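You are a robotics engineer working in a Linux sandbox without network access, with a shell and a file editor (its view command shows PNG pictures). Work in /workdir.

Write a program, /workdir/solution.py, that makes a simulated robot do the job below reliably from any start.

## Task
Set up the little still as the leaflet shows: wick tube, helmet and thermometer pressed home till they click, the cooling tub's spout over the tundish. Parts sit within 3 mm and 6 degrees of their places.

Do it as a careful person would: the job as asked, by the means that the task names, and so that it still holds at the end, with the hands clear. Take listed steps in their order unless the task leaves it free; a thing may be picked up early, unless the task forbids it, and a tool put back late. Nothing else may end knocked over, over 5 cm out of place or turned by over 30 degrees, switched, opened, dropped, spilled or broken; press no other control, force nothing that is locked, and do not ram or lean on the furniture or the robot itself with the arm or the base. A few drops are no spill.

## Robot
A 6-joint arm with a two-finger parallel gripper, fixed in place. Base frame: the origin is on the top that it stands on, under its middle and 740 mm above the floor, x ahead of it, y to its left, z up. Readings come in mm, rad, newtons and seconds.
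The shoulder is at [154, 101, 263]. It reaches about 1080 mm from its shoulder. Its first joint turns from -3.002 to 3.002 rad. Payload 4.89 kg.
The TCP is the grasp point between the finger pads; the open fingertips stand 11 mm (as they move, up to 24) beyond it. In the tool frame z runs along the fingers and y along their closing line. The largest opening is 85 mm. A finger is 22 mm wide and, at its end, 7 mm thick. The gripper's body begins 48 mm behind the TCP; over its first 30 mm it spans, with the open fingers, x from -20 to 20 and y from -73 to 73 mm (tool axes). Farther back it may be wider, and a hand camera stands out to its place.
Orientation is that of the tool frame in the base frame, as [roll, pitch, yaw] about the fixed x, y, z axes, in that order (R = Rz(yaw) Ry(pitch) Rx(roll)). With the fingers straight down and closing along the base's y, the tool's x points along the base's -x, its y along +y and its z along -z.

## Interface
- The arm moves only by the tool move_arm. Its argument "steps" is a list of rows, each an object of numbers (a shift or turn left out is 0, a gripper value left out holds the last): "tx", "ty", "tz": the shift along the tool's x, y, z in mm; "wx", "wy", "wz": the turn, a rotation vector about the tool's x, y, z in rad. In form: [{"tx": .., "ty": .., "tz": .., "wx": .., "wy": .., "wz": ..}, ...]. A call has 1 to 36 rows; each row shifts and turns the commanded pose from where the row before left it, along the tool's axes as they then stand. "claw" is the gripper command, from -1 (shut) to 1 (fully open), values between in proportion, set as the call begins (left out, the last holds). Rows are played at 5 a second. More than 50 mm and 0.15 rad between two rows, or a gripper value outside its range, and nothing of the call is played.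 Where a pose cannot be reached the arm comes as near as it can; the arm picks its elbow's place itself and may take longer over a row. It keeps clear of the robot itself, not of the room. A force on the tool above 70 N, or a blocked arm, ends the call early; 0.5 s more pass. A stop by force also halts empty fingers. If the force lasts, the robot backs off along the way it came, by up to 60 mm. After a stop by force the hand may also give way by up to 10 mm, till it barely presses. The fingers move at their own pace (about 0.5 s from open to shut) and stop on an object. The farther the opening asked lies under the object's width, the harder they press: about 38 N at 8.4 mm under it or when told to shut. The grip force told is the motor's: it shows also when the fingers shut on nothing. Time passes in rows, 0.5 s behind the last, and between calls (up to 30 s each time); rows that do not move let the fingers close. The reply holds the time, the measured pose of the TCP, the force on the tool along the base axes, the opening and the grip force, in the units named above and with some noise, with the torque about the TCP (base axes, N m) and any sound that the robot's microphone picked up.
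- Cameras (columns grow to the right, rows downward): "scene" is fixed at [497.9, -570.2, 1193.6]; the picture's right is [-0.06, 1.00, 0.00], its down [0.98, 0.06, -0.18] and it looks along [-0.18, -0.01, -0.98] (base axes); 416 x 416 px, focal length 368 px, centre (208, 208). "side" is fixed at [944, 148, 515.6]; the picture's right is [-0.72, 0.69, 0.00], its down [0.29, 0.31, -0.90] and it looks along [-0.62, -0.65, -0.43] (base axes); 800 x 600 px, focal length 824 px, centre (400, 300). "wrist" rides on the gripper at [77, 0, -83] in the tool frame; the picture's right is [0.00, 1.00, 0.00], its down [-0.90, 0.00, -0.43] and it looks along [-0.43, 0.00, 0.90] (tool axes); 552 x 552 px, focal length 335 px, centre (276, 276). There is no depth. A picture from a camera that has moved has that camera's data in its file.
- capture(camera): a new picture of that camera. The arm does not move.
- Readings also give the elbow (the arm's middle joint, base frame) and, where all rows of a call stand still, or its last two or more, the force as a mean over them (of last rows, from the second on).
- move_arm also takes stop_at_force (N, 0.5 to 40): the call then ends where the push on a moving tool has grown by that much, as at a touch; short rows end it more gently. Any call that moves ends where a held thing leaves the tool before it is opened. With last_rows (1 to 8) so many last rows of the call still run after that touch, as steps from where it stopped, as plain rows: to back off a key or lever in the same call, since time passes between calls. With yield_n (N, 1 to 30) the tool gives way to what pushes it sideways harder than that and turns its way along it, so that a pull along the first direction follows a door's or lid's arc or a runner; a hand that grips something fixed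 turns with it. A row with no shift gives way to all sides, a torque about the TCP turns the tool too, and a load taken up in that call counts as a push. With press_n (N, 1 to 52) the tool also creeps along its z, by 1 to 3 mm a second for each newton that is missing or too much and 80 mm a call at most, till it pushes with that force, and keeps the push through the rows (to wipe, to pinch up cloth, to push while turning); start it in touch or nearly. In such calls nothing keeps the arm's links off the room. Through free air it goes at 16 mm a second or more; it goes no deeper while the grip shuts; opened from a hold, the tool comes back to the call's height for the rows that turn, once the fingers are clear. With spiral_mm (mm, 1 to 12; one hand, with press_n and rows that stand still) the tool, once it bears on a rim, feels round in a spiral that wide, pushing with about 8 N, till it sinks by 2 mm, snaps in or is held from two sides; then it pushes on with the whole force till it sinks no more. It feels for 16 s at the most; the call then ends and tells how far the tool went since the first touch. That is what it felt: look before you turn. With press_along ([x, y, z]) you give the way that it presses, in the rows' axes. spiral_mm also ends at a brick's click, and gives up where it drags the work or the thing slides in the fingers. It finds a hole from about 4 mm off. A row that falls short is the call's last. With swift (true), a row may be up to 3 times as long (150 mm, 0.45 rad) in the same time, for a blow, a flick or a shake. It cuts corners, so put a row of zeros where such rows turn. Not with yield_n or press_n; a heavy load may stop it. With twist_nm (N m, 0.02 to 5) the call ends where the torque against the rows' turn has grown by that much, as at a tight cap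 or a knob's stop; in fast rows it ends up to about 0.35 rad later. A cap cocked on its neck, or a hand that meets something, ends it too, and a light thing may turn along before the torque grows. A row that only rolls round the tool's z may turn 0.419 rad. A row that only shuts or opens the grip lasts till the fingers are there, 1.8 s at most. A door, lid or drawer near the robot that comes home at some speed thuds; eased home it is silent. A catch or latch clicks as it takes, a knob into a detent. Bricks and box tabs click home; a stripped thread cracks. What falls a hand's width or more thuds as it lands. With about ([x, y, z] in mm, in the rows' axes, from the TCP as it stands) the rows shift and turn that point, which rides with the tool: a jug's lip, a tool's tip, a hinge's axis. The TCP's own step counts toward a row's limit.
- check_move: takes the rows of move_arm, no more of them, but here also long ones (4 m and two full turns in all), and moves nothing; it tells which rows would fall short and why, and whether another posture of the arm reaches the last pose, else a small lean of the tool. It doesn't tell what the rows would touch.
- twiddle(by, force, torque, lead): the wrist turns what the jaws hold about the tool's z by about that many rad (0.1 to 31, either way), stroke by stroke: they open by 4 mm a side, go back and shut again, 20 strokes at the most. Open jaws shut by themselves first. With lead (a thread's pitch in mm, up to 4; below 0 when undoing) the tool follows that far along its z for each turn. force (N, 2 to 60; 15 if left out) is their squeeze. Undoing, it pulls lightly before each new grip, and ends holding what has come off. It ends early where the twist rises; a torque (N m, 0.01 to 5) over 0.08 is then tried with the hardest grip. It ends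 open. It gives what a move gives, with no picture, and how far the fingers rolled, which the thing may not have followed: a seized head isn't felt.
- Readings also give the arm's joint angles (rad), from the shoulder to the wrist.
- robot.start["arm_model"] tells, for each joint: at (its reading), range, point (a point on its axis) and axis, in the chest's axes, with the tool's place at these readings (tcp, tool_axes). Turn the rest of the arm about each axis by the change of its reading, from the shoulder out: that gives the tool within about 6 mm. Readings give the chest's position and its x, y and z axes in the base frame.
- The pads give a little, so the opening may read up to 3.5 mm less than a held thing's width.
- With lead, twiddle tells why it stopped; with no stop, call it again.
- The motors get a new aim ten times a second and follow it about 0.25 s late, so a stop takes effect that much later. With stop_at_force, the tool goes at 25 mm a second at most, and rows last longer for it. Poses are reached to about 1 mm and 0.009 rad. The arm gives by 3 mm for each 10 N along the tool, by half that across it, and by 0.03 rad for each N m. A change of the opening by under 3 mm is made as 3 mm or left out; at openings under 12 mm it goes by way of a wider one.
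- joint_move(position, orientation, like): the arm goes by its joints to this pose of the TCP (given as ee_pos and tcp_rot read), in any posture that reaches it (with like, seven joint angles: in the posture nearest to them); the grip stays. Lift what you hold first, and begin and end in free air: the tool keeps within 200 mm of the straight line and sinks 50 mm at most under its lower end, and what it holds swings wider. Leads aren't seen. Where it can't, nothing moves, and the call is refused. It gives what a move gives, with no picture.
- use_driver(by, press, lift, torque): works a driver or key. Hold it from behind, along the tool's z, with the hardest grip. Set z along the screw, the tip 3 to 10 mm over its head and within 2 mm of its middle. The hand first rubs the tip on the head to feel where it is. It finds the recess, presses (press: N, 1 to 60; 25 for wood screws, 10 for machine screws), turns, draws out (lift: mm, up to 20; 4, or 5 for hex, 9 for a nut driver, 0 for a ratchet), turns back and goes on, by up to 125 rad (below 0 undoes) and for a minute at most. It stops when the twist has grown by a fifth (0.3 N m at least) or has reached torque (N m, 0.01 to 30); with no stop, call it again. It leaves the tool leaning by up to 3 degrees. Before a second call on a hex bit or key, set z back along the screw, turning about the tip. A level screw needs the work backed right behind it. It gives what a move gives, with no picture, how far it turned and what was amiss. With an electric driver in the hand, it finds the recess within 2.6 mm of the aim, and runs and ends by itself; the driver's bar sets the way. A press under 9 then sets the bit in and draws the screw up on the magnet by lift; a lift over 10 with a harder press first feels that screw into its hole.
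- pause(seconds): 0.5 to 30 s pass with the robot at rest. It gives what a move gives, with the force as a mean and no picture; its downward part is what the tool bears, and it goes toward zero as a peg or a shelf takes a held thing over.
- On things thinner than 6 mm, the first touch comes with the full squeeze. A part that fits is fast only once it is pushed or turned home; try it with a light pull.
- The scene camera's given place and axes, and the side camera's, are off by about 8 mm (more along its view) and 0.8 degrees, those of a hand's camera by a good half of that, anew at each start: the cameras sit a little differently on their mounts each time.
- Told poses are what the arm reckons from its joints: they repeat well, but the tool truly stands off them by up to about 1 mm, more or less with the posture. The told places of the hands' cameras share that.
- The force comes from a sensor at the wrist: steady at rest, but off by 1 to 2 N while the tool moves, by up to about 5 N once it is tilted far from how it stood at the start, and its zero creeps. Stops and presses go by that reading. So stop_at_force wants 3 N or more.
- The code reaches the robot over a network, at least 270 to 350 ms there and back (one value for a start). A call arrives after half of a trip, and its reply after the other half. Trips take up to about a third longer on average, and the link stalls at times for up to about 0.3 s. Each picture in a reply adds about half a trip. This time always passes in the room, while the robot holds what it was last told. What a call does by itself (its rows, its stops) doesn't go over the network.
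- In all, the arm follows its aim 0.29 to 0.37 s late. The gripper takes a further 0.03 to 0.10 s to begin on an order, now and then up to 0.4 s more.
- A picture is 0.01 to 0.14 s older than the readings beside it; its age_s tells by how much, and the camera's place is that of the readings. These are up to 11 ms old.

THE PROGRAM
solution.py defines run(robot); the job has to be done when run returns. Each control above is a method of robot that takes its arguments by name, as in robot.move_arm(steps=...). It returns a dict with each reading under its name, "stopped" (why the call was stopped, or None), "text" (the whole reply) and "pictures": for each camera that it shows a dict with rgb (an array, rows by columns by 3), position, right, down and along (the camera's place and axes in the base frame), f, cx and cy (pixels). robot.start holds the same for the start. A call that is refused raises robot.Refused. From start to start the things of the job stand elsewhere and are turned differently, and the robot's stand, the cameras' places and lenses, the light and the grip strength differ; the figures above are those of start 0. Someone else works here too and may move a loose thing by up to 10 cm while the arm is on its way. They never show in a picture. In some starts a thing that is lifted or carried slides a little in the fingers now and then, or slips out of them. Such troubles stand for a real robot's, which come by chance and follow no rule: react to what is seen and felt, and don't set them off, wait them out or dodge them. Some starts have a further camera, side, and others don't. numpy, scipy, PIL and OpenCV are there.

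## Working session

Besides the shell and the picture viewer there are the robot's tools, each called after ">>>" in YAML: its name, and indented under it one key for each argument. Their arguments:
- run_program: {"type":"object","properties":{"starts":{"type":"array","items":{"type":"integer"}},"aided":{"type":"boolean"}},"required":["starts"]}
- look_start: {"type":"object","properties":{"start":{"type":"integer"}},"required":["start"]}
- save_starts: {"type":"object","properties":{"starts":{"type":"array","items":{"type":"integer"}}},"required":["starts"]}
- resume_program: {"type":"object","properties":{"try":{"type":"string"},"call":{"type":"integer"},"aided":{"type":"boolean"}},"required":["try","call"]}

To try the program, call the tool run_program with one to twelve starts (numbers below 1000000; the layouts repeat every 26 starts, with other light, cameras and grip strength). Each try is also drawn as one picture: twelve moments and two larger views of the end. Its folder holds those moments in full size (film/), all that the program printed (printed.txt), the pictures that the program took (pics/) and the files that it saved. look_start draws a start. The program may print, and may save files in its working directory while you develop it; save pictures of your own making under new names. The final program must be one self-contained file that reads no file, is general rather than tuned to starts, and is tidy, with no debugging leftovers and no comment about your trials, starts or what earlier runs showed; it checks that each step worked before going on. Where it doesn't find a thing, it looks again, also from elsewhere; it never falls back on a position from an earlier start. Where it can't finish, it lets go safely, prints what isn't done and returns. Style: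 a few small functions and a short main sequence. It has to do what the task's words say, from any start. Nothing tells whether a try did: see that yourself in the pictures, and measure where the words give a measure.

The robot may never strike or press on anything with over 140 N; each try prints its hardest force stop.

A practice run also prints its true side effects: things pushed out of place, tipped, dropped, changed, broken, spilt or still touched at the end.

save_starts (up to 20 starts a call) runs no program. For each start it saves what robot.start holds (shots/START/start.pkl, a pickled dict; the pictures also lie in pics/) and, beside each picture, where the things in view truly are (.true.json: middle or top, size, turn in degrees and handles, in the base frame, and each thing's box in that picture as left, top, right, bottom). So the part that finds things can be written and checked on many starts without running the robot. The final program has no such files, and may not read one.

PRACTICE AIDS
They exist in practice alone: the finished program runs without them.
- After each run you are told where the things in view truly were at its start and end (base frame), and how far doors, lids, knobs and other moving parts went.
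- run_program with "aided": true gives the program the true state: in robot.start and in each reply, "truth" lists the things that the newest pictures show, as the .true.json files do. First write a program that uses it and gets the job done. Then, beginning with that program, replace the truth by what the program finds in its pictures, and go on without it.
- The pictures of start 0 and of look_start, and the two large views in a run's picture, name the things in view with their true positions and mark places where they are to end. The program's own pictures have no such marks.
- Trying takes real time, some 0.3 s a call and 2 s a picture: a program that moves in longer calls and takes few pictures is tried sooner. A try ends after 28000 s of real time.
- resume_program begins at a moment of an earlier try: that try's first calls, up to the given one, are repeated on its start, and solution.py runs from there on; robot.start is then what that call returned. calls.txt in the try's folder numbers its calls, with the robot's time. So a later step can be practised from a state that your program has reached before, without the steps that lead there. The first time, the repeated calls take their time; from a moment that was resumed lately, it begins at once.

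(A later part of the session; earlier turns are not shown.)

```bash
cd /workdir && cat src/d_view.py src/e_find.py
```

```text
# ---------------------------------------------------------------- pictures

TWISTS = np.diag([1, 1, 1, 0.03, 0.03, 0.03])
ON_TABLE = TWISTS[[0, 1, 5]]


def sample(image, pixels):
    """Bilinear samples of an image at (..., 2) pixel places; 0 outside of it."""
    places = pixels.reshape(-1, pixels.shape[-2], 2).astype(np.float32)
    values = cv2.remap(image, places, None, cv2.INTER_LINEAR)
    return values.reshape(pixels.shape[:-1] + image.shape[2:])


# For each paint, the mean and the spread of (hue, saturation, brightness) against the table's wood.
TONES = np.array([[(0.01, 0.00, -0.1), (0.03, 0.05, 0.45)],
                  [(0.11, -0.07, -0.35), (0.03, 0.07, 0.35)],
                  [(0.36, 0.28, -0.8), (0.14, 0.17, 0.55)],
                  [(-0.06, 0.45, -0.5), (0.07, 0.22, 0.5)],
                  [(-0.04, -0.25, 0.1), (0.035, 0.07, 0.4)],
                  [(-0.55, 0.12, -0.5), (0.22, 0.10, 0.5)],
                  [(-0.12, -0.55, -1.0), (0.13, 0.17, 0.6)],
                  [(0.00, -0.22, -1.2), (0.04, 0.11, 0.45)]], np.float32)


def tones(rgb):
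    """Hue, saturation and brightness, on scales where light and colour cast only shift them."""
    red, green, blue = np.moveaxis(np.log(rgb + 8), -1, 0)
    return np.stack([red - green - 0.42 * (green - blue), green - blue, (red + green + blue) / 3], axis=-1)


def wood_colour(rgb):
    """The table's colour: of the warm colours that fill much of a picture, the yellowest."""
    pixels = rgb[::2, ::2].reshape(-1, 3).astype(np.float32)
    red, green, blue = pixels.T
    pixels = pixels[(red < 246) & (green > 60) & (green > 1.2 * blue) & (red > green)]
    hue, saturation, _ = tones(pixels).T
    alike = hue < np.percentile(hue, 40)
    for _ in range(3):
        alike = np.hypot((hue - np.median(hue[alike])) / 0.03, (saturation - np.median(saturation[alike])) / 0.07) < 1
    return np.median(pixels[alike], axis=0)


def paint_map(rgb, wood):
    """How likely each pixel shows each paint; overexposed channels are read as wood would have them."""
    glare = np.clip(1.1 * cv2.medianBlur(rgb[..., 2].copy(), 121), 225, 252)
    rgb = cv2.GaussianBlur(rgb.astype(np.float32), (0, 0), 0.8)
    for channel in (1, 0):
        burnt = (rgb[..., channel] > 246) & (rgb[..., 2] < glare)
        rgb[burnt, channel] = np.maximum(rgb[burnt, channel], rgb[burnt, channel + 1] * wood[channel] / wood[channel + 1])
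    misses = ((tones(rgb) - tones(wood))[..., None, :] - TONES[:, 0]) / TONES[:, 1]
    odds = (1 + np.sum(misses ** 2, axis=-1) / 8) ** -5.5 / TONES[:, 1].prod(axis=1)
    return odds / odds.sum(axis=-1, keepdims=True)


def lenient(paints):
    """Glints and reflections mix paints up, so whatever isn't wood counts a little for each of them."""
    return 0.8 * paints + 0.2 * paints[..., COPPER:].sum(axis=-1, keepdims=True)


def edge_field(rgb):
    """Edge strength, 0 to 1 whatever the contrast, as a vector at twice the edge's angle."""
    lab = cv2.cvtColor(rgb.astype(np.float32) / 255, cv2.COLOR_RGB2Lab)
    lab = np.dstack([cv2.GaussianBlur(lab[..., 0], (0, 0), 0.6), 1.3 * cv2.GaussianBlur(lab[..., 1:], (0, 0), 0.9)])
    gx, gy = (cv2.Scharr(lab, -1, dx, 1 - dx) / 32 for dx in (1, 0))
    field = np.dstack([(gx * gx - gy * gy).sum(2), 2 * (gx * gy).sum(2)])
    size = np.sqrt(np.hypot(field[..., 0], field[..., 1]))
    local = cv2.GaussianBlur(cv2.dilate(size, np.ones((3, 3))), (0, 0), 1.5)
    return field / (local[..., None] ** 2 + 1.5 ** 2)


class View:
    """One picture, with its camera's pose and the maps that models are matched against."""

    def __init__(self, picture, mount=None, opening=None, wood=None):
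        self.rgb, self.focal = picture["rgb"], picture["f"]
        self.centre = np.array([picture["cx"], picture["cy"]]) - 0.5
        self.told = frame(picture["position"])
        self.told[:3, :3] = Rotation.from_matrix(np.transpose([picture[k] for k in ("right", "down", "along")])).as_matrix()
        self.mount = np.eye(4) if mount is None else mount
        self.wood = wood_colour(self.rgb) if wood is None else wood
        self.edges, self.paints = edge_field(self.rgb), paint_map(self.rgb, self.wood)
        self.soft_edges = 1.5 * cv2.GaussianBlur(self.edges, (0, 0), 1.0)
        self.free = np.ones(self.rgb.shape[:2], np.float32)
        if opening is not None:
            self.blank_hand(opening)

    def blank_hand(self, opening):
        """Takes the gripper out of the picture."""
        boxes = hand_boxes(opening)[:6]
        for corners in box_corners(boxes):
            pixels = self.pixels(apply(inverse(LENS @ self.mount), corners))
            cv2.fillConvexPoly(self.free, cv2.convexHull(np.clip(pixels, -4000, 4000).astype(np.int32)), 0)
        self.free = cv2.erode(self.free, np.ones((5, 5)))

    @property
    def pose(self):
        return self.told @ self.mount

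    def pixels(self, points):
        """Where points in the camera's own frame show."""
        return self.focal * points[..., :2] / np.maximum(points[..., 2:], 1) + self.centre

    def project(self, points):
        return self.pixels(apply(inverse(self.pose), points))

    def scale(self, point):
        """Pixels to the mm at a point."""
        return self.focal / np.linalg.norm(point - self.pose[:3, 3])

    def open_to(self, points, others):
        """Which points show in this picture, past the gripper and the other things."""
        if not len(points):
            return np.zeros(0, bool)
        seen, eye = sample(self.free, self.project(points)[None])[0] > 0.99, self.pose[:3, 3]
        rays = unit(eye - points)
        for other in others:
            away = eye - other.middle
            if away @ away - np.max(rays @ away) ** 2 < other.shape.reach ** 2:
                back = inverse(other.pose)
                seen &= ~other.shape.hides(apply(back, points + 2 * rays), apply(back, eye))
        return seen

    def outline(self, shape, pose, others, count):
        """A placed shape's outline points that show, and their normals in the picture."""
        points, runs = shape.outline(apply(inverse(pose), self.pose[:3, 3]), count)
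        points, runs = apply(pose, points), runs @ pose[:3, :3].T
        seen = self.open_to(points, others)
        points, runs = points[seen], runs[seen]
        along = unit(self.project(points + 0.1 * runs) - self.project(points))
        return points, along[:, ::-1] * (1, -1)

    def patches(self, shape, pose, others, count):
        """A placed shape's surface points that show, and their paints."""
        points, paints = shape.patches(apply(inverse(pose), self.pose[:3, 3]), pose[2, :3], count)
        points = apply(pose, points)
        seen = self.open_to(points, others)
        return points[seen], paints[seen]

    def unexplained(self, known):
        """The paint map without the paints that known things account for."""
        paints = self.paints * self.free[..., None]
        for thing in known:
            pixels = np.rint(self.project(apply(thing.pose, thing.shape.cloud))).astype(int)
            inside = np.all((pixels >= 0) & (pixels < self.free.shape[::-1]), axis=1)
            marks = np.zeros(paints.shape, np.uint8)
            marks[(*pixels[inside].T[::-1], thing.shape.cloud_paints[inside])] = 1
            size = 3 + 2 * int(0.8 * thing.shape.spacing * self.scale(thing.middle))
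            paints[cv2.dilate(marks, np.ones((size, size))) > 0] = 0
        return paints


def edge_match(field, pixels, normals):
    """How well the edges at these pixels run across the normals, -1 to 1."""
    doubled = np.c_[normals[:, 0] ** 2 - normals[:, 1] ** 2, 2 * normals[:, 0] * normals[:, 1]]
    return np.sum(sample(field, pixels) * doubled, axis=-1)


def edge_targets(view, points, normals, span):
    """For each outline point, the best edge within `span` pixels across it, and its strength."""
    offsets = np.linspace(-1.5, 1.5, 25) * span
    pixels = view.project(points)
    match = edge_match(view.edges, pixels + offsets[:, None, None] * normals, normals)
    peaks = (match[1:-1] >= match[:-2]) & (match[1:-1] >= match[2:])
    merit = peaks * match[1:-1] * np.exp(-0.5 * (offsets[1:-1, None] / span) ** 2)
    best, each = merit.argmax(0), np.arange(len(points))
    before, top, after = (match[best + k, each] for k in range(3))
    shift = np.clip(0.5 * (after - before) / (2 * top - before - after + 1e-6), -0.5, 0.5)
    offset = offsets[best + 1] + shift * (offsets[1] - offsets[0])
    return pixels + offset[:, None] * normals, np.clip(merit.max(0), 0, 0.7)


def edge_pairs(shape, pose, views, others, count, span):
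    """For each view that shows a shape: (view, outline points, normals, edges found, their strengths)."""
    outlines = [(view, *view.outline(shape, pose, others, count)) for view in views]
    return [(*outline, *edge_targets(*outline, span)) for outline in outlines if len(outline[1]) > 8]


def robust_step(misses, weights, softness, hold, gone):
    """The parameters that minimise `misses(parameters)`, outliers weighted down.

    `hold` pulls each parameter back to where it was before it had moved by `gone`.
    """
    step = np.zeros(len(gone))
    base = misses(step)
    slope = np.transpose([(misses(0.01 * row) - base) / 0.01 for row in np.eye(len(step))])
    for _ in range(4):
        pull = slope.T * weights / (1 + ((base + slope @ step) / softness) ** 2)
        step = -np.linalg.solve(pull @ slope + np.diag(0.3 + hold + 0 * step), pull @ base + hold * gone)
    return step


def nudged(pose, twist, about):
    """A pose shifted by twist[:3] and turned by twist[3:] (base axes) about a point."""
    return frame(about + twist[:3], twist[3:]) @ frame(-about) @ pose


def fit(shape, pose, views, freedoms, others=(), spans=(4, 3, 2, 1.5, 1, 1), count=300, hold=0.0):
    """Moves a shape onto the pictures' edges; `freedoms` are the twists that it may follow."""
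    gone = np.zeros(len(freedoms))
    for span in spans:
        about, pairs = apply(pose, shape.middle), edge_pairs(shape, pose, views, others, count, span)
        if not pairs:
            break

        def misses(step):
            move = nudged(np.eye(4), step @ freedoms, about)
            return np.concatenate([np.sum((view.project(apply(move, points)) - targets) * normals, axis=1)
                                   for view, points, normals, targets, _ in pairs])

        step = robust_step(misses, np.concatenate([pair[4] for pair in pairs]), span / 2, np.asarray(hold), gone)
        pose, gone = nudged(pose, step @ freedoms, about), gone + step
    return pose


def calibrate(shape, pose, views, spans, others=()):
    """Fits a shape's place on the table together with the camera mount that the views share."""
    mount = views[0].mount
    for span in spans:
        about, pairs = apply(pose, shape.middle), edge_pairs(shape, pose, views, others, 900, span)

        def moved(step):
            return nudged(np.eye(4), step[:3] @ ON_TABLE, about), mount @ frame(step[3:6], step[6:] / 300)

        def misses(step):
            move, seat = moved(step)
            return np.concatenate([np.sum((view.pixels(apply(inverse(view.told @ seat) @ move, points)) - targets) * normals, axis=1)
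                                   for view, points, normals, targets, _ in pairs])

        move, mount = moved(robust_step(misses, np.concatenate([pair[4] for pair in pairs]), span / 2, 0, np.zeros(9)))
        pose = move @ pose
        for view in views:
            view.mount = mount
    return pose, mount


# ---------------------------------------------------------------- finding things

def grid(half_length, half_width, step):
    """Points on the xy plane, in rows and columns."""
    xs, ys = (step * np.arange(-(half // step), half // step + 1) for half in (half_length, half_width))
    return np.dstack([*np.meshgrid(xs, ys), np.zeros((len(ys), len(xs)))])


def floor_under(points, supports):
    """The height of the table, the rack or the board at these points."""
    height = np.zeros(points.shape[:-1])
    for support in supports:
        local = apply(inverse(support.pose), points) - support.shape.middle
        height[np.all(np.abs(local[..., :2]) < support.shape.half[:2], axis=-1)] = support.top
    return height


@lru_cache
def rests(shape):
    """The ways in which a shape can lie on a level top, or very nearly; the upright one first."""
    found = [np.eye(4)]
    tilts = np.radians(np.arange(12, 193, 2))
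    for roll in np.radians(np.arange(0, 1 if shape.round else 360, 30)):
        downs = np.c_[np.sin(tilts), 0 * tilts, -np.cos(tilts)] @ spin(roll)[:3, :3]
        heights = np.max((shape.hull - shape.middle) @ downs.T, axis=0) + 0.1 * shape.reach * tilts
        lowest = heights[3:-3] == ndimage.minimum_filter1d(heights, 7)[3:-3]
        found += [pitch(tilt) @ spin(roll) for tilt in tilts[3:-3][lowest]]
    return [frame(-apply(pose, shape.middle) * (1, 1, 0) - UP * apply(pose, shape.hull)[:, 2].min()) @ pose for pose in found]


def headings(shape, rest):
    """The turns about the vertical that are worth telling apart."""
    if shape.round and abs(rest[2, 2]) > 0.99:
        return [0.0]
    return np.radians(np.arange(0, 360, 6 if shape.reach > 50 and rest[2, 2] == 1 else 15))


@lru_cache(None)
def marks(shape, up):
    """Some points, with their paints, that show from above or aslant when this axis of the shape is up."""
    aside = unit(np.cross(up, (1, 2, 3)))
    eyes = [1e4 * apply(frame(turn=np.multiply(up, turn)), up + 0.7 * aside) for turn in np.arange(4) * np.pi / 2]
    points, paints = (np.concatenate(group) for group in zip(*(shape.patches(eye, up, 200) for eye in eyes)))
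    chosen = spread(np.ones(len(points)), 48)
    return points[chosen], paints[chosen]


class Clues:
    """How much of each paint the pictures agree on, in level slices over a patch of the table."""

    def __init__(self, views, patch, half_sizes, step, known):
        self.patch, self.step, self.views = patch, step, views
        self.ground = apply(patch, grid(*half_sizes, step))
        self.ground[..., 2] = floor_under(self.ground, [thing for thing in known if thing.top])
        self.maps = [np.dstack([lenient(view.unexplained(known)), view.free]) for view in views]
        self.slices = {}

    def level(self, number):
        if number not in self.slices:
            points = self.ground + UP * number * 2 * self.step
            total = sum(sample(paints, view.project(points)) for view, paints in zip(self.views, self.maps))
            self.slices[number] = np.moveaxis(total[..., :-1] / (total[..., -1:] + 0.5), -1, 0).copy()
        return self.slices[number]

    def support(self, shape, rest):
        """For every spot, how well the paints there suit a shape that lies this way."""
        points, paints = marks(shape, tuple(rest[2, :3].round(3)))
        cells = np.rint(apply(rest, points) / self.step / (1, 1, 2)).astype(int)
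        rows, columns = self.ground.shape[:2]
        rim = np.abs(cells).max()
        total = np.zeros((rows + 2 * rim, columns + 2 * rim), np.float32)
        for (x, y, z), paint in zip(cells, paints):
            total[rim - y:rim - y + rows, rim - x:rim - x + columns] += self.level(z)[paint]
        total = total[rim:rim + rows, rim:rim + columns] / len(cells)
        return total - 0.6 * cv2.blur(total, (3 * rim, 3 * rim))

    def guesses(self, shape, ways, spots, each=24):
        """For the likeliest spots, the likeliest poses there."""
        ways = [spin(turn) @ way for way in ways for turn in headings(shape, way)]
        maps = np.array([self.support(shape, way).astype(np.float16) for way in ways])
        best, near = maps.max(axis=0), int(shape.reach / self.step / 2) + 1
        least = max(0.03, best.max() / (spots + 1))
        for _ in range(spots):
            row, column = np.unravel_index(best.argmax(), best.shape)
            if best[row, column] < least:
                return
            window = np.s_[max(row - near, 0):row + near + 1, max(column - near, 0):column + near + 1]
            local = maps[(slice(None), *window)].reshape(len(ways), -1)
            places = self.ground[window].reshape(-1, 3)[local.argmax(axis=1)]
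            yield [frame(places[k] - self.patch[:3, 3]) @ self.patch @ ways[k] for k in np.argsort(-local.max(axis=1))[:each]]
            best[max(row - 2 * near, 0):row + 2 * near + 1, max(column - 2 * near, 0):column + 2 * near + 1] = 0


def agreement(shape, pose, views, others, shifts=np.zeros((1, 3))):
    """How well edges and paints bear a pose out, 0 to 1, for each of the shifts."""
    edges, paints = [np.zeros((len(shifts), 12))], [np.zeros((len(shifts), 4))]
    for view in views:
        points, normals = view.outline(shape, pose, others, 120)
        if len(points):
            edges.append(edge_match(view.soft_edges, view.project(points + shifts[:, None]), normals))
        points, expected = view.patches(shape, pose, others, 100)
        if len(points):
            shown = lenient(sample(view.paints, view.project(points + shifts[:, None])))
            paints.append(shown[:, np.arange(len(points)), expected])
    return np.hstack(edges).mean(axis=1) * (0.3 + 0.7 * np.sqrt(np.hstack(paints).mean(axis=1)))


def best_views(views, point, count=5):
    """The nearest of the views that show a point."""
    return sorted((view for view in views if view.open_to(point[None], [])[0]), key=lambda view: -view.scale(point))[:count]


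def turned(shape, pose, views, others):
    """The pose turned about the shape's own axis till its spout, legs or coil agree."""
    if shape.round:
        return pose
    poses = [pose @ spin(turn) for turn in np.radians(np.arange(0, 360, 4))]
    return max(poses, key=lambda pose: agreement(shape.lugs, pose, views, others)[0])


def sightings(shape, clues, known, ways, spots):
    """(agreement, pose) for the places where a shape may lie in one of these ways, the best first."""
    shifts = grid(3 * clues.step, 3 * clues.step, clues.step / 2).reshape(-1, 3)
    found = []
    for poses in clues.guesses(shape, ways, spots):
        views = best_views(clues.views, apply(poses[0], shape.middle))
        scores = np.array([agreement(shape, pose, views, known, shifts) for pose in poses])
        for k in np.argsort(-scores.max(axis=1))[:3]:
            pose = fit(shape, frame(shifts[scores[k].argmax()]) @ poses[k], views, ON_TABLE, known, (4, 3, 2, 1), 200)
            found.append((agreement(shape, pose, views, known)[0] * (1 if pose[2, 2] > 0.99 else 0.88), pose))
    return sorted(found, key=lambda sighting: -sighting[0])


def all_sightings(shape, clues, known, spots):
    """Upright sightings, and tipped ones too unless an upright one is beyond doubt."""
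    found = sightings(shape, clues, known, rests(shape)[:1], spots)
    if not found or found[0][0] < (0.7 if shape.round else 0.5):
        found += sightings(shape, clues, known, rests(shape)[1:], spots)
    return sorted(found, key=lambda sighting: -sighting[0])


def refined(thing, pose, views, others):
    """A closer fit; a tipped thing may also lean and roll, given pictures from two sides."""
    freedoms = TWISTS if tilt_of(pose) > 0.1 and len(views) > 1 else ON_TABLE
    pose = turned(thing.shape, pose, views, others)
    return fit(thing.shape, pose, views, freedoms, others, (3, 2, 1.5, 1, 1), 500)


def collides(shape, pose, things):
    points = apply(pose, shape.cloud)
    return any(np.mean(thing.shape.distance(apply(inverse(thing.pose), points)) < 2.5) > 0.12 for thing in things if not thing.top)


def share_out(hunches):
    """Pairs parts with places so that their sightings agree best on the whole; gives (part, agreement, pose)."""
    places, table = [], {}
    for row, (part, found) in enumerate(hunches.items()):
        for score, pose in found:
            middle = apply(pose, part.shape.middle)[:2]
            column = next((k for k, place in enumerate(places) if np.linalg.norm(place - middle) < 15), len(places))
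            places[column:column + 1] = places[column:column + 1] or [middle]
            table.setdefault((row, column), (part, score, pose))
    gains = np.zeros((len(hunches), len(places)))
    for cell, (_, score, _) in table.items():
        gains[cell] = score
    return [table[cell] for cell in zip(*linear_sum_assignment(gains, maximize=True)) if cell in table]


def identify(parts, views, patch, half_sizes, known):
    """Gives a pose to those of the parts that show clearly on a patch; tells where the others may be."""
    hunches = {}
    for need, spots in ((0.5, 4), (0.35, 10)):
        taken = known + [part for part in parts if part.pose is not None]
        if len(taken) == len(known) + len(parts):
            break
        clues = Clues(views, patch, half_sizes, 3, taken)
        hunches = {part: all_sightings(part.shape, clues, taken, spots) for part in parts if part.pose is None}
        for part, score, pose in sorted(share_out(hunches), key=lambda share: -share[0].shape.reach):
            if score > need and not collides(part.shape, pose, taken):
                part.pose = refined(part, pose, best_views(views, apply(pose, part.shape.middle)), taken)
                part.score = score
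                taken.append(part)
    return {part: [apply(pose, part.shape.middle) for _, pose in found] for part, found in hunches.items() if part.pose is None}
```

```bash
cd /workdir && cat src/f_arm.py src/g_plan.py src/h_move.py dev/exp1.py dev/build.sh
```

```text
# ---------------------------------------------------------------- the arm's geometry

SHOULDER = np.array([60.0, 0.0, 263.0])
UPPER_ARM, FOREARM, WRIST_ASIDE, WRIST_AHEAD, HAND = 425.0, 392.0, 134.0, 100.0, 242.0
JOINT_LOW = np.array([-2.9, -0.9, 0.2, -1.05, 0.35, -2.9])
JOINT_HIGH = np.array([2.9, 1.9, 2.72, 4.6, 2.8, 2.9])
WIDE = 85.0
LENS = frame((77.1, 0, -83.6)) @ pitch(-np.arcsin(0.43)) @ spin(np.pi / 2)


def arm_chain(joints):
    """The tool's pose at these joint angles, and the places of the joints from the elbow out."""
    swing, shoulder, elbow, wrist, side, roll = joints
    upper = frame(SHOULDER) @ spin(swing) @ pitch(shoulder)
    fore = upper @ frame((0, 7, UPPER_ARM)) @ pitch(elbow)
    first = fore @ frame((0, 0, FOREARM)) @ pitch(-wrist)
    second = first @ frame((0, WRIST_ASIDE - 7, 0))
    third = second @ frame((WRIST_AHEAD, 0, 0), (-side, 0, 0))
    tool = third @ frame(turn=(-np.pi / 2, 0, 0)) @ frame((0, 0, HAND)) @ spin(roll + np.pi)
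    return tool, np.array([pose[:3, 3] for pose in (fore @ frame((0, 130, 0)), fore, first, second, third, backed(tool, 160))])


def arm_joints(tool, slack=0.0):
    """The elbow-up joint angles for a tool pose, or None where it is out of comfortable reach."""
    x, y, z = apply(tool, (0, 0, -HAND)) - SHOULDER
    if np.hypot(x, y) < WRIST_ASIDE + 20:
        return None
    swing = wrap(np.arctan2(y, x) - np.arcsin(WRIST_ASIDE / np.hypot(x, y)))
    axes = spin(-swing)[:3, :3] @ tool[:3, :3]
    side, lean = np.arccos(axes[1, 2]), np.arctan2(-axes[0, 2], -axes[2, 2])
    out = np.sqrt(x * x + y * y - WRIST_ASIDE ** 2) - WRIST_AHEAD * np.cos(lean)
    high = z + WRIST_AHEAD * np.sin(lean)
    bend = (out ** 2 + high ** 2 - UPPER_ARM ** 2 - FOREARM ** 2) / (2 * UPPER_ARM * FOREARM)
    if abs(bend) > 1:
        return None
    elbow = np.arccos(bend)
    shoulder = np.arctan2(out, high) - np.arctan2(FOREARM * np.sin(elbow), UPPER_ARM + FOREARM * bend)
    ahead = np.array([np.cos(lean), 0, -np.sin(lean)]) @ axes
    joints = np.array([swing, shoulder, elbow, shoulder + elbow - lean, side, np.arctan2(ahead[1], -ahead[0])])
    return joints if np.all((joints > JOINT_LOW - slack) & (joints < JOINT_HIGH + slack)) else None


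def fingertip(opening):
    """How far the fingertips stand beyond the tool point."""
    return np.interp(opening, (0, 15, 30, 50, 70, 85), (23.9, 24.3, 23.8, 21.0, 16.3, 11.0))


def hand_boxes(opening):
    """(low corner, high corner) of the boxes that make up the hand's +y half, in the tool frame."""
    gap, tip = opening / 2, fingertip(opening)
    return np.array([[(-8, gap, tip - 38), (8, gap + 7.5, tip)],
                     [(-11, gap, tip - 38), (11, gap + 7.5, tip - 2.5)],
                     [(-7.5, gap, tip - 38), (7.5, gap + 15, tip - 7)],
                     [(-14, gap, tip - 48), (14, gap + 21, tip - 38)],
                     [(-20, gap - 6, -95), (20, gap + 33, tip - 48)],
                     [(-20, 0, -95), (20, 45, -48)],
                     [(-38, 0, -150), (38, 55, -78)],
                     [(20, 0, -115), (102, 22, -66)]])


def box_corners(boxes):
    """The corners of the hand's boxes, on both sides."""
    picks = np.array(list(itertools.product((0, 1), repeat=3)))
    corners = boxes[:, picks, np.arange(3)]
    return np.vstack([corners, corners * (1, -1, 1)])


@lru_cache
def hand_balls(opening):
    """Balls (x, y, z, radius) that cover the hand's surface, in the tool frame."""
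    groups = []
    for (low, high), step, radius in zip(hand_boxes(opening), (3, 3, 4, 6, 8, 10, 10, 10), (0, 0, 0, 2, 4, 5, 6, 6)):
        axes = [np.linspace(a, b, int((b - a) / step) + 2) for a, b in zip(low, high)]
        grid = np.stack(np.meshgrid(*axes), axis=-1).reshape(-1, 3)
        skin = grid[((grid == low) | (grid == high)).any(axis=1)]
        groups.append(np.c_[skin, np.full(len(skin), radius)])
    return np.vstack(groups + [group * (1, -1, 1, 1) for group in groups])


def arm_balls(joints):
    """Balls that cover the elbow, the forearm and the wrist, with a margin."""
    housing, elbow, *wrist = arm_chain(joints)[1]
    centres = np.vstack([housing, np.linspace(elbow, wrist[0], 7), wrist[1:], (wrist[-2] + wrist[-1]) / 2])
    return np.c_[centres, [85, 80] + [66] * 6 + [68, 64, 52, 56]]


def placed(pose, balls):
    return np.c_[apply(pose, balls[:, :3]), balls[:, 3]]


def gaps(balls, things):
    """How far the balls stay from the table, and from each of the things near them."""
    centres, radii = balls[:, :3], balls[:, 3]
    low, high = centres.min(0) - radii.max(), centres.max(0) + radii.max()
    found = [np.min(centres[:, 2] - radii)]
    for thing in things:
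        middle, reach = thing.middle, thing.shape.reach + 25
        if np.linalg.norm(middle - np.clip(middle, low, high)) < reach:
            back = inverse(thing.pose)
            local = apply(back, centres)
            span = (thing.shape.middle - thing.shape.low + 25) + radii[:, None]
            near = np.all(np.abs(local - thing.shape.middle) < span, axis=1)
            found.append(np.min(thing.shape.distance(local[near]) - radii[near], initial=25))
    return np.array(found)


# ---------------------------------------------------------------- choosing grasps and paths

PLAY = 13.0         # the jaws open this much wider than what they take
HOVER = 65.0        # the hand looks at a part from this far behind its grasp
LIFT = 28.0
MARGIN = 14.0       # kept from everything while under way


@dataclass
class Plan:
    cost: float
    width: float
    pick: np.ndarray = None     # the tool's pose as it takes the part
    goal: np.ndarray = None     # the part's pose as it is let go


def load_balls(shape, pose):
    return np.c_[apply(pose, shape.cloud), np.zeros(len(shape.cloud))]


def body_gaps(tool, opening, things):
    """The gaps round the hand and the arm; a negative one where the pose is out of reach."""
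    joints = arm_joints(tool, 0.05)
    if joints is None:
        return np.array([-1.0])
    return np.r_[gaps(placed(tool, hand_balls(round(opening))), things), gaps(arm_balls(joints), things)]


def tightness(found):
    return np.sum(7 * np.exp(-found / 3)) if found.min() > 1 else np.inf


def posture_cost(tool, start):
    """How awkward a tool pose is, coming from the joint angles `start`."""
    joints = arm_joints(tool)
    if joints is None or tool[2, 2] > 0.3:
        return np.inf
    margin = np.minimum(joints - JOINT_LOW, JOINT_HIGH - joints)
    slant = 4 * np.arccos(-tool[2, 2]) ** 2 + 6 * abs(tool[2, 1])
    return slant + np.sum(3 * np.exp(-margin / 0.1)) + 0.3 * abs(joints[5] - start[5])


def cheapest(options, bounds, extra, limit):
    """The option with the least bound + extra(option) under the limit, and that sum."""
    best = None
    for index in np.argsort(bounds):
        if bounds[index] >= limit:
            break
        cost = bounds[index] + extra(options[index])
        if cost < limit:
            best, limit = options[index], cost
    return best, np.inf if best is None else limit


def access_cost(tool, width, things, lift):
    """How tight it is to come to this pose along the fingers, to shut them, and to lift."""
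    opening, worst = min(width + PLAY, WIDE), 0.0
    steps = [(backed(tool, distance), opening) for distance in (0, HOVER, 15, 35)]
    for pose, gap in steps + [(raised(tool, height), width) for height in (0, lift / 2, lift)]:
        worst = max(worst, tightness(body_gaps(pose, gap, things)))
        if worst == np.inf:
            break
    return worst


def grasps(part):
    """Ways to hold a part: (the tool's pose in its frame, its width there, how loose that hold is)."""
    for number, (grip, width) in enumerate(part.grips):
        for lean, depth, aside in itertools.product(np.radians(np.arange(-180, 180, 15)), (10, 6, 3), (0, -5, 5)):
            tool = grip @ pitch(np.pi + lean) @ frame((aside, 0, depth - fingertip(width)))
            yield tool, width, 0.25 * (10 - depth) + 0.5 * abs(aside) + 2 * (width != part.grips[0][1])


def fits_in_hand(part, grasp, width):
    """Whether only the pads touch the part."""
    for pose, opening in ((grasp, width + 5), (backed(grasp, 12), width + PLAY), (backed(grasp, 30), width + PLAY)):
        balls = placed(pose, hand_balls(round(opening)))
        if np.min(part.shape.distance(balls[:, :3]) - balls[:, 3]) < 1.2:
            return False
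    return True


def likenesses(part, pose):
    """The poses in which a part looks as it does in this one."""
    return [pose @ spin(2 * np.pi * k / part.fold) for k in range(part.fold)]


def plan_move(part, goals, things, joints, lift):
    """The best way to take a part from where it lies to one of the goals, or None."""
    starts, best = likenesses(part, part.pose), Plan(40.0, 0.0)
    options = list(grasps(part))
    downs = [np.array([pose[2, :3] for pose in poses]) for poses in (starts, goals)]
    slants = [np.arccos(np.clip(-down @ np.transpose([option[0][:3, 2] for option in options]), -1, 1)).min(0) for down in downs]
    bounds = np.array([option[2] for option in options]) + 4 * slants[0] ** 2 + 4 * slants[1] ** 2
    for index in np.argsort(bounds):
        grasp, width, looseness = options[index]
        if bounds[index] > best.cost - 1.5:
            break
        if not fits_in_hand(part, grasp, width):
            continue
        picks = [start @ grasp for start in starts]
        pick, taking = cheapest(picks, [posture_cost(tool, joints) for tool in picks],
                                lambda tool: access_cost(tool, width, things, LIFT), best.cost - looseness)
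        if pick is None:
            continue
        goal, setting = cheapest(goals, [posture_cost(goal @ grasp, arm_joints(pick)) for goal in goals],
                                 lambda goal: access_cost(goal @ grasp, width, things, lift), best.cost - looseness - taking)
        if goal is not None:
            best = Plan(looseness + taking + setting, width, pick, goal @ inverse(pick @ inverse(grasp)) @ part.pose)
    return None if best.pick is None else best


def straight(start, goal):
    turn = turn_between(start, goal)
    return lambda s: frame(s * (goal[:3, 3] - start[:3, 3])) @ start @ frame(turn=s * turn)


def sweep(start, goal):
    """The way that turns all joints evenly."""
    first, last = arm_joints(start, 0.1), arm_joints(goal, 0.1)
    return lambda s: arm_chain(first + s * (last - first))[0]


def strides(way, step):
    """How many steps of this length a way takes; turning counts by the sweep of the hand."""
    poses = [way(s) for s in np.linspace(0, 1, 9)]
    return int(8 * max(max(np.multiply(apart(a, b), (1, 320))) for a, b in zip(poses, poses[1:])) / step) + 1


def is_clear(way, room, need):
    shares = np.linspace(0, 1, strides(way, 18) + 1)
    return all(room(way(s)) >= need for s in np.random.default_rng(0).permutation(shares))


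def stairs(pose, room):
    """The poses that can be reached straight up from this one and have room to move off from."""
    need, found = np.clip(room(pose) - 2, 1.2, 6), [pose]
    while len(found) < 12 and found[-1][2, 3] < 400:
        higher = raised(found[-1], 20 + 4 * len(found))
        if not is_clear(straight(found[-1], higher), room, need):
            break
        found.append(higher)
    return [step for step in found if room(step) >= MARGIN]


def find_route(start, goal, room):
    """The lowest of the ways up, across and down along which `room(tool)` stays wide enough."""
    if apart(start, goal)[1] < 0.3 and is_clear(straight(start, goal), room, np.clip(room(start) - 2, 4, MARGIN)):
        return [straight(start, goal)]
    pairs = itertools.product(stairs(start, room), stairs(goal, room))
    for up, over in sorted(pairs, key=lambda pair: pair[0][2, 3] + pair[1][2, 3]):
        if is_clear(sweep(up, over), room, MARGIN - 1):
            return [straight(start, up), sweep(up, over), straight(over, goal)]
    return None


# ---------------------------------------------------------------- moving

class Arm:
    """The robot, what it holds, and the things that it knows of."""

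    def __init__(self, robot, things):
        self.robot, self.reply, self.things = robot, robot.start, things
        self.opening = WIDE
        self.load = self.in_hand = None
        self.mount = np.eye(4)

    @property
    def tool(self):
        return frame(self.reply["ee_pos"], Rotation.from_euler("xyz", self.reply["tcp_rot"]).as_rotvec())

    @property
    def joints(self):
        return np.delete(self.reply["joint angles"], 2)

    def others(self, *left_out):
        return [thing for thing in self.things if thing.pose is not None and thing not in left_out]

    def room(self, tool):
        """The least gap round the arm and its load at a tool pose."""
        things = self.others(self.load)
        gap = body_gaps(tool, self.opening, things).min()
        if self.load and gap > 0:
            gap = min(gap, gaps(load_balls(self.load.shape, tool @ self.in_hand), things).min())
        return gap

    def play(self, poses, **options):
        """Plays the steps between the poses; tells why they stopped early, if they did."""
        steps = [(*(inverse(a) @ b)[:3, 3], *turn_between(a, b)) for a, b in zip(poses, poses[1:])]
        rows = [dict(zip(("tx", "ty", "tz", "wx", "wy", "wz"), map(float, step))) for step in steps]
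        for first in range(0, len(rows), 36):
            self.reply = self.robot.move_arm(steps=rows[first:first + 36], **options)
            if self.load:
                self.load.pose = self.tool @ self.in_hand
            if self.reply["stopped"]:
                break
        return self.reply["stopped"]

    def follow(self, way):
        """Runs along a way, easing in and out."""
        count = int(1.6 * strides(way, 30 if self.load else 44)) + 1
        shares = (1 - np.cos(np.linspace(0, np.pi, count + 1))) / 2
        stopped = self.play([way(s) for s in shares])
        if stopped:
            raise Trouble(f"the arm was stopped: {stopped}")

    def settle(self, goal, within=0.25):
        """Takes out what is left between the tool and its goal."""
        for _ in range(4):
            distance, angle = apart(self.tool, goal)
            if distance < within and angle < within / 100:
                return
            if distance > 25:
                break
            self.follow(straight(self.tool, goal))
        if apart(self.tool, goal)[0] > within + 1.5:
            raise Trouble("the arm does not get there")

    def travel(self, goal, within=3.0):
        route = find_route(self.tool, goal, self.room)
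        if route is None:
            raise Trouble("there is no free way")
        for way in route:
            if strides(way, 1) > 1:
                self.follow(way)
        self.settle(goal, within)

    def feel(self, goal, force, step=3.0):
        """Goes straight to the goal, stopping at a touch; tells whether there was one."""
        way = straight(self.tool, goal)
        return self.play([way(s) for s in np.linspace(0, 1, strides(way, step) + 1)], stop_at_force=force)

    def jaws(self, opening):
        self.opening = min(opening, WIDE)
        self.play([np.eye(4)] * 4, claw=2 * self.opening / WIDE - 1)

    def look(self):
        picture = self.robot.capture(camera="wrist")["pictures"]["wrist"]
        return View(picture, self.mount, self.opening)

    def look_at(self, point, distance, earlier=(), slope=1.13, side=None):
        """A view of a point, from a free spot away from the earlier ones."""
        options, costs = [], []
        for turn, rise in itertools.product(np.radians(np.arange(0, 360, 20)), (1.5, 1.3, 1.13, 0.95, 0.8)):
            camera = frame(point) @ spin(turn) @ pitch(-rise - np.pi / 2) @ frame((0, 0, -distance), (0, 0, -np.pi / 2))
            alike = sum(np.exp(-np.linalg.norm(camera[:3, 2] - unit(point - view.pose[:3, 3])) / 0.3) for view in earlier)
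            aside = 0 if side is None else 3 * abs(wrap(turn - side))
            options.append(camera @ inverse(LENS))
            costs.append(posture_cost(options[-1], self.joints) + 8 * abs(rise - slope) + 12 * alike + aside)
        tool, _ = cheapest(options, costs, lambda tool: 0 if self.room(tool) > MARGIN + 4 else np.inf, np.inf)
        if tool is None:
            raise Trouble("there is no spot to look from")
        self.travel(tool, 10)
        return self.look()


import pickle,time
LOG=[]
class Spy:
    def __init__(s,r): s.r=r; s.start=r.start; s.Refused=r.Refused; s.truth={t['name'].split()[-1]:t for t in r.start.get('truth',[])}; s.last=r.start; s.n=0; s.tag=''
    def move_arm(s,**k):
        s.n+=1; s.last=r=s.r.move_arm(**k)
        if r['stopped'] or 'press_n' in k or 'heard' in r['text']: print('   #',s.n,[a for a in k if a not in('steps','press_along')],' | '.join(l.split(';')[0] for l in r['text'].split('\n') if not l.startswith(('chest','joint','elbow','tcp_rot','time','ee_pos','wrist_f','torque','grip_f','mean'))),[x for x in r if x not in s.start])
        return r
    def capture(s,**k):
        s.n+=1; c=s.r.capture(**k); s.truth.update({t['name'].split()[-1]:t for t in c.get('truth',[])})
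        for p in c['pictures'].values():
            p=dict(p); p['rgb']=cv2.imencode('.jpg',p['rgb'],[1,95,cv2.IMWRITE_JPEG_SAMPLING_FACTOR,cv2.IMWRITE_JPEG_SAMPLING_FACTOR_444])[1]
            LOG.append((s.tag,p,{k:v for k,v in s.last.items() if k!='pictures'},c.get('truth')))
        return c
def truepose(n,t):
    P=frame([*t['centre'][:2],t['foot_top_z'][0]])@spin(np.radians(t['yaw']))
    if n=='tub': P=P@frame([0,17,0])@spin(-np.pi/2)
    if n=='pipe': P=P@frame([-79.5,0,0])
    return P
def tn(p): return {'wick tube':'tube','swan neck':'pipe'}.get(p.name,p.name)
def tool_twists(tool,rows): return np.array([np.r_[tool[:3,:3]@r[:3],tool[:3,:3]@r[3:]] for r in TWISTS[rows]])
def run(robot):
    try: go(Spy(robot))
    finally: pickle.dump(LOG,open('log.pkl','wb'))
def go(robot):
    np.set_printoptions(precision=1,suppress=True)
    board=Thing('board',board_shape()); parts=still_parts(board); rack=Thing('rack',rack_shape()); leaf=Thing('leaflet',leaflet_shape()); stand=Thing('stand',stand_shape(),pose=np.eye(4)); wall=Thing('wall',wall_shape())
    arm=Arm(robot,parts+[board,rack,leaf,stand,wall]); T=robot.truth
    rack.pose=raised(truepose('pipe',T['pipe']),-8); board.pose=rack.pose@frame((-226.4,-73,0)); wall.pose=board.pose@frame((0,460,0))
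    def known():
        for p in parts:
            if tn(p) in T and p not in done: p.pose=truepose(tn(p),T[tn(p)])
        if 'leaflet' in T: leaf.pose=frame([*T['leaflet']['centre'][:2],0])@spin(np.radians(T['leaflet']['yaw']))
    done=[]; a=heading(board.pose[:3,0]); robot.tag='high'
    V=[arm.look_at(board.middle,480,slope=1.4,side=a+2.5)]; known(); robot.tag='cal'
    for k,x in enumerate((70,-70,-70,70)): V.append(arm.look_at(apply(board.pose,(x,0,30)),260,slope=(1.13,1.3)[k%2],side=a+np.pi/4+k*np.pi/2)); known()
    board.pose,arm.mount=calibrate(board.shape,board.pose,V,(10,10,8,6,4,3,2,1.5,1,1))
    print('mount',arm.mount[:3,3],'board',board.pose[:3,3])
    for p in parts:
        t0=time.time(); print('==',p.name)
        G=frame(apply(p.base.pose,p.seat))@spin(a+(p.facing or 0)); fr=ON_TABLE if p.fold!=ROUND else ON_TABLE[:2]
        for k in range(3):
            known(); pl=plan_move(p,likenesses(p,G),arm.others(p),arm.joints,p.entry+12); old=p.pose
            arm.jaws(pl.width+PLAY); arm.travel(backed(pl.pick,HOVER),1); robot.tag=p.name+' hover'; v=arm.look(); known()
            if apart(old,p.pose)[0]<3: break
            print('MOVED',old[:3,3],p.pose[:3,3])
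        grasp=inverse(old)@pl.pick
        p.pose=fit(p.shape,old,[v],fr,arm.others(p),count=500); pick=p.pose@grasp
        arm.settle(backed(pick,HOVER)); arm.feel(pick,6,5); arm.settle(pick); robot.tag=p.name+' open'; arm.look()
        print('pick',p.pose[:3,3],T[tn(p)]['centre'],'tilt',round(np.degrees(np.pi-tilt_of(pick))))
        arm.jaws(0); arm.opening=pl.width; arm.load,arm.in_hand=p,inverse(arm.tool)@p.pose; arm.in_hand[1,3]=inverse(grasp)[1,3]
        print('grip',arm.reply['gripper_width'],arm.reply['wrist_force'])
        arm.follow(straight(arm.tool,raised(arm.tool,LIFT))); robot.tag=p.name+' lifted'; v=arm.look()
        def measure(v):
            P=fit(p.shape,p.pose,[v],tool_twists(arm.tool,[0,1,2,3,4]+([5] if p.fold!=ROUND else [])),count=500); d=inverse(arm.tool)@P
            print('  in hand',d[:3,3]-arm.in_hand[:3,3],np.degrees(arm.in_hand[:3,:3]@turn_between(arm.in_hand,d)),arm.reply['wrist_force'],T[tn(p)]['tilt'],T[tn(p)]['foot_top_z'],p.pose[2,3].round(1)); return d
        measure(v)
        arm.travel(raised(pl.goal,p.entry+20)@inverse(arm.in_hand),0.3); robot.tag=p.name+' over'; v=arm.look(); d=measure(v)
        if p.fold!=ROUND: arm.in_hand=d
        tool=pl.goal@inverse(arm.in_hand)
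        arm.settle(raised(tool,p.entry+4),.2); hit=arm.feel(raised(tool,-6),7,2)
        print('  down',(arm.tool-tool)[:3,3],arm.reply['wrist_force'],arm.reply['torque'])
        down=list(-arm.tool[2,:3])
        if (arm.tool-tool)[2,3]>max(2.5,p.entry*.5) and not p.clicks:
            arm.play([np.eye(4)]*6,press_n=12,spiral_mm=4,press_along=down); print('  spiral',(arm.tool-tool)[:3,3])
        if p.clicks:
            arm.play([np.eye(4)]*12,press_n=48,press_along=down); print('  pressed',(arm.tool-tool)[:3,3],arm.reply['wrist_force'])
            arm.play([np.eye(4)]*10,press_n=3,press_along=down); print('  eased',(arm.tool-tool)[:3,3],arm.reply['wrist_force'])
        arm.load=None; arm.jaws(pl.width+PLAY); arm.follow(straight(arm.tool,backed(arm.tool,HOVER))); robot.tag=p.name+' set'; V=[arm.look()]
        done.append(p); p.pose=pl.goal; V.append(arm.look_at(p.middle,200,V)); 
        p.pose=fit(p.shape,pl.goal,V,TWISTS[[0,1,2,3,4]+([5] if p.fold!=ROUND else [])],arm.others(p),count=500)
        print('  set',p.pose[:3,3]-pl.goal[:3,3],np.degrees(turn_between(pl.goal,p.pose)),pl.goal[:3,3],[T[tn(p)][k] for k in ('centre','yaw','tilt','foot_top_z')],round(time.time()-t0))
        p.pose=frame(p.pose[:3,3])@spin(heading(p.pose[:3,0]))
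    arm.follow(straight(arm.tool,raised(arm.tool,40)))
#!/bin/bash
# build.sh [extra files]: concatenates src/*.py (+extras) into solution.py
cd /workdir; cat src/*.py "$@" | python -c "import sys; open('solution.py','w').write(sys.stdin.read().rstrip()+'\n')"; python -m py_compile solution.py && wc -l solution.py
```

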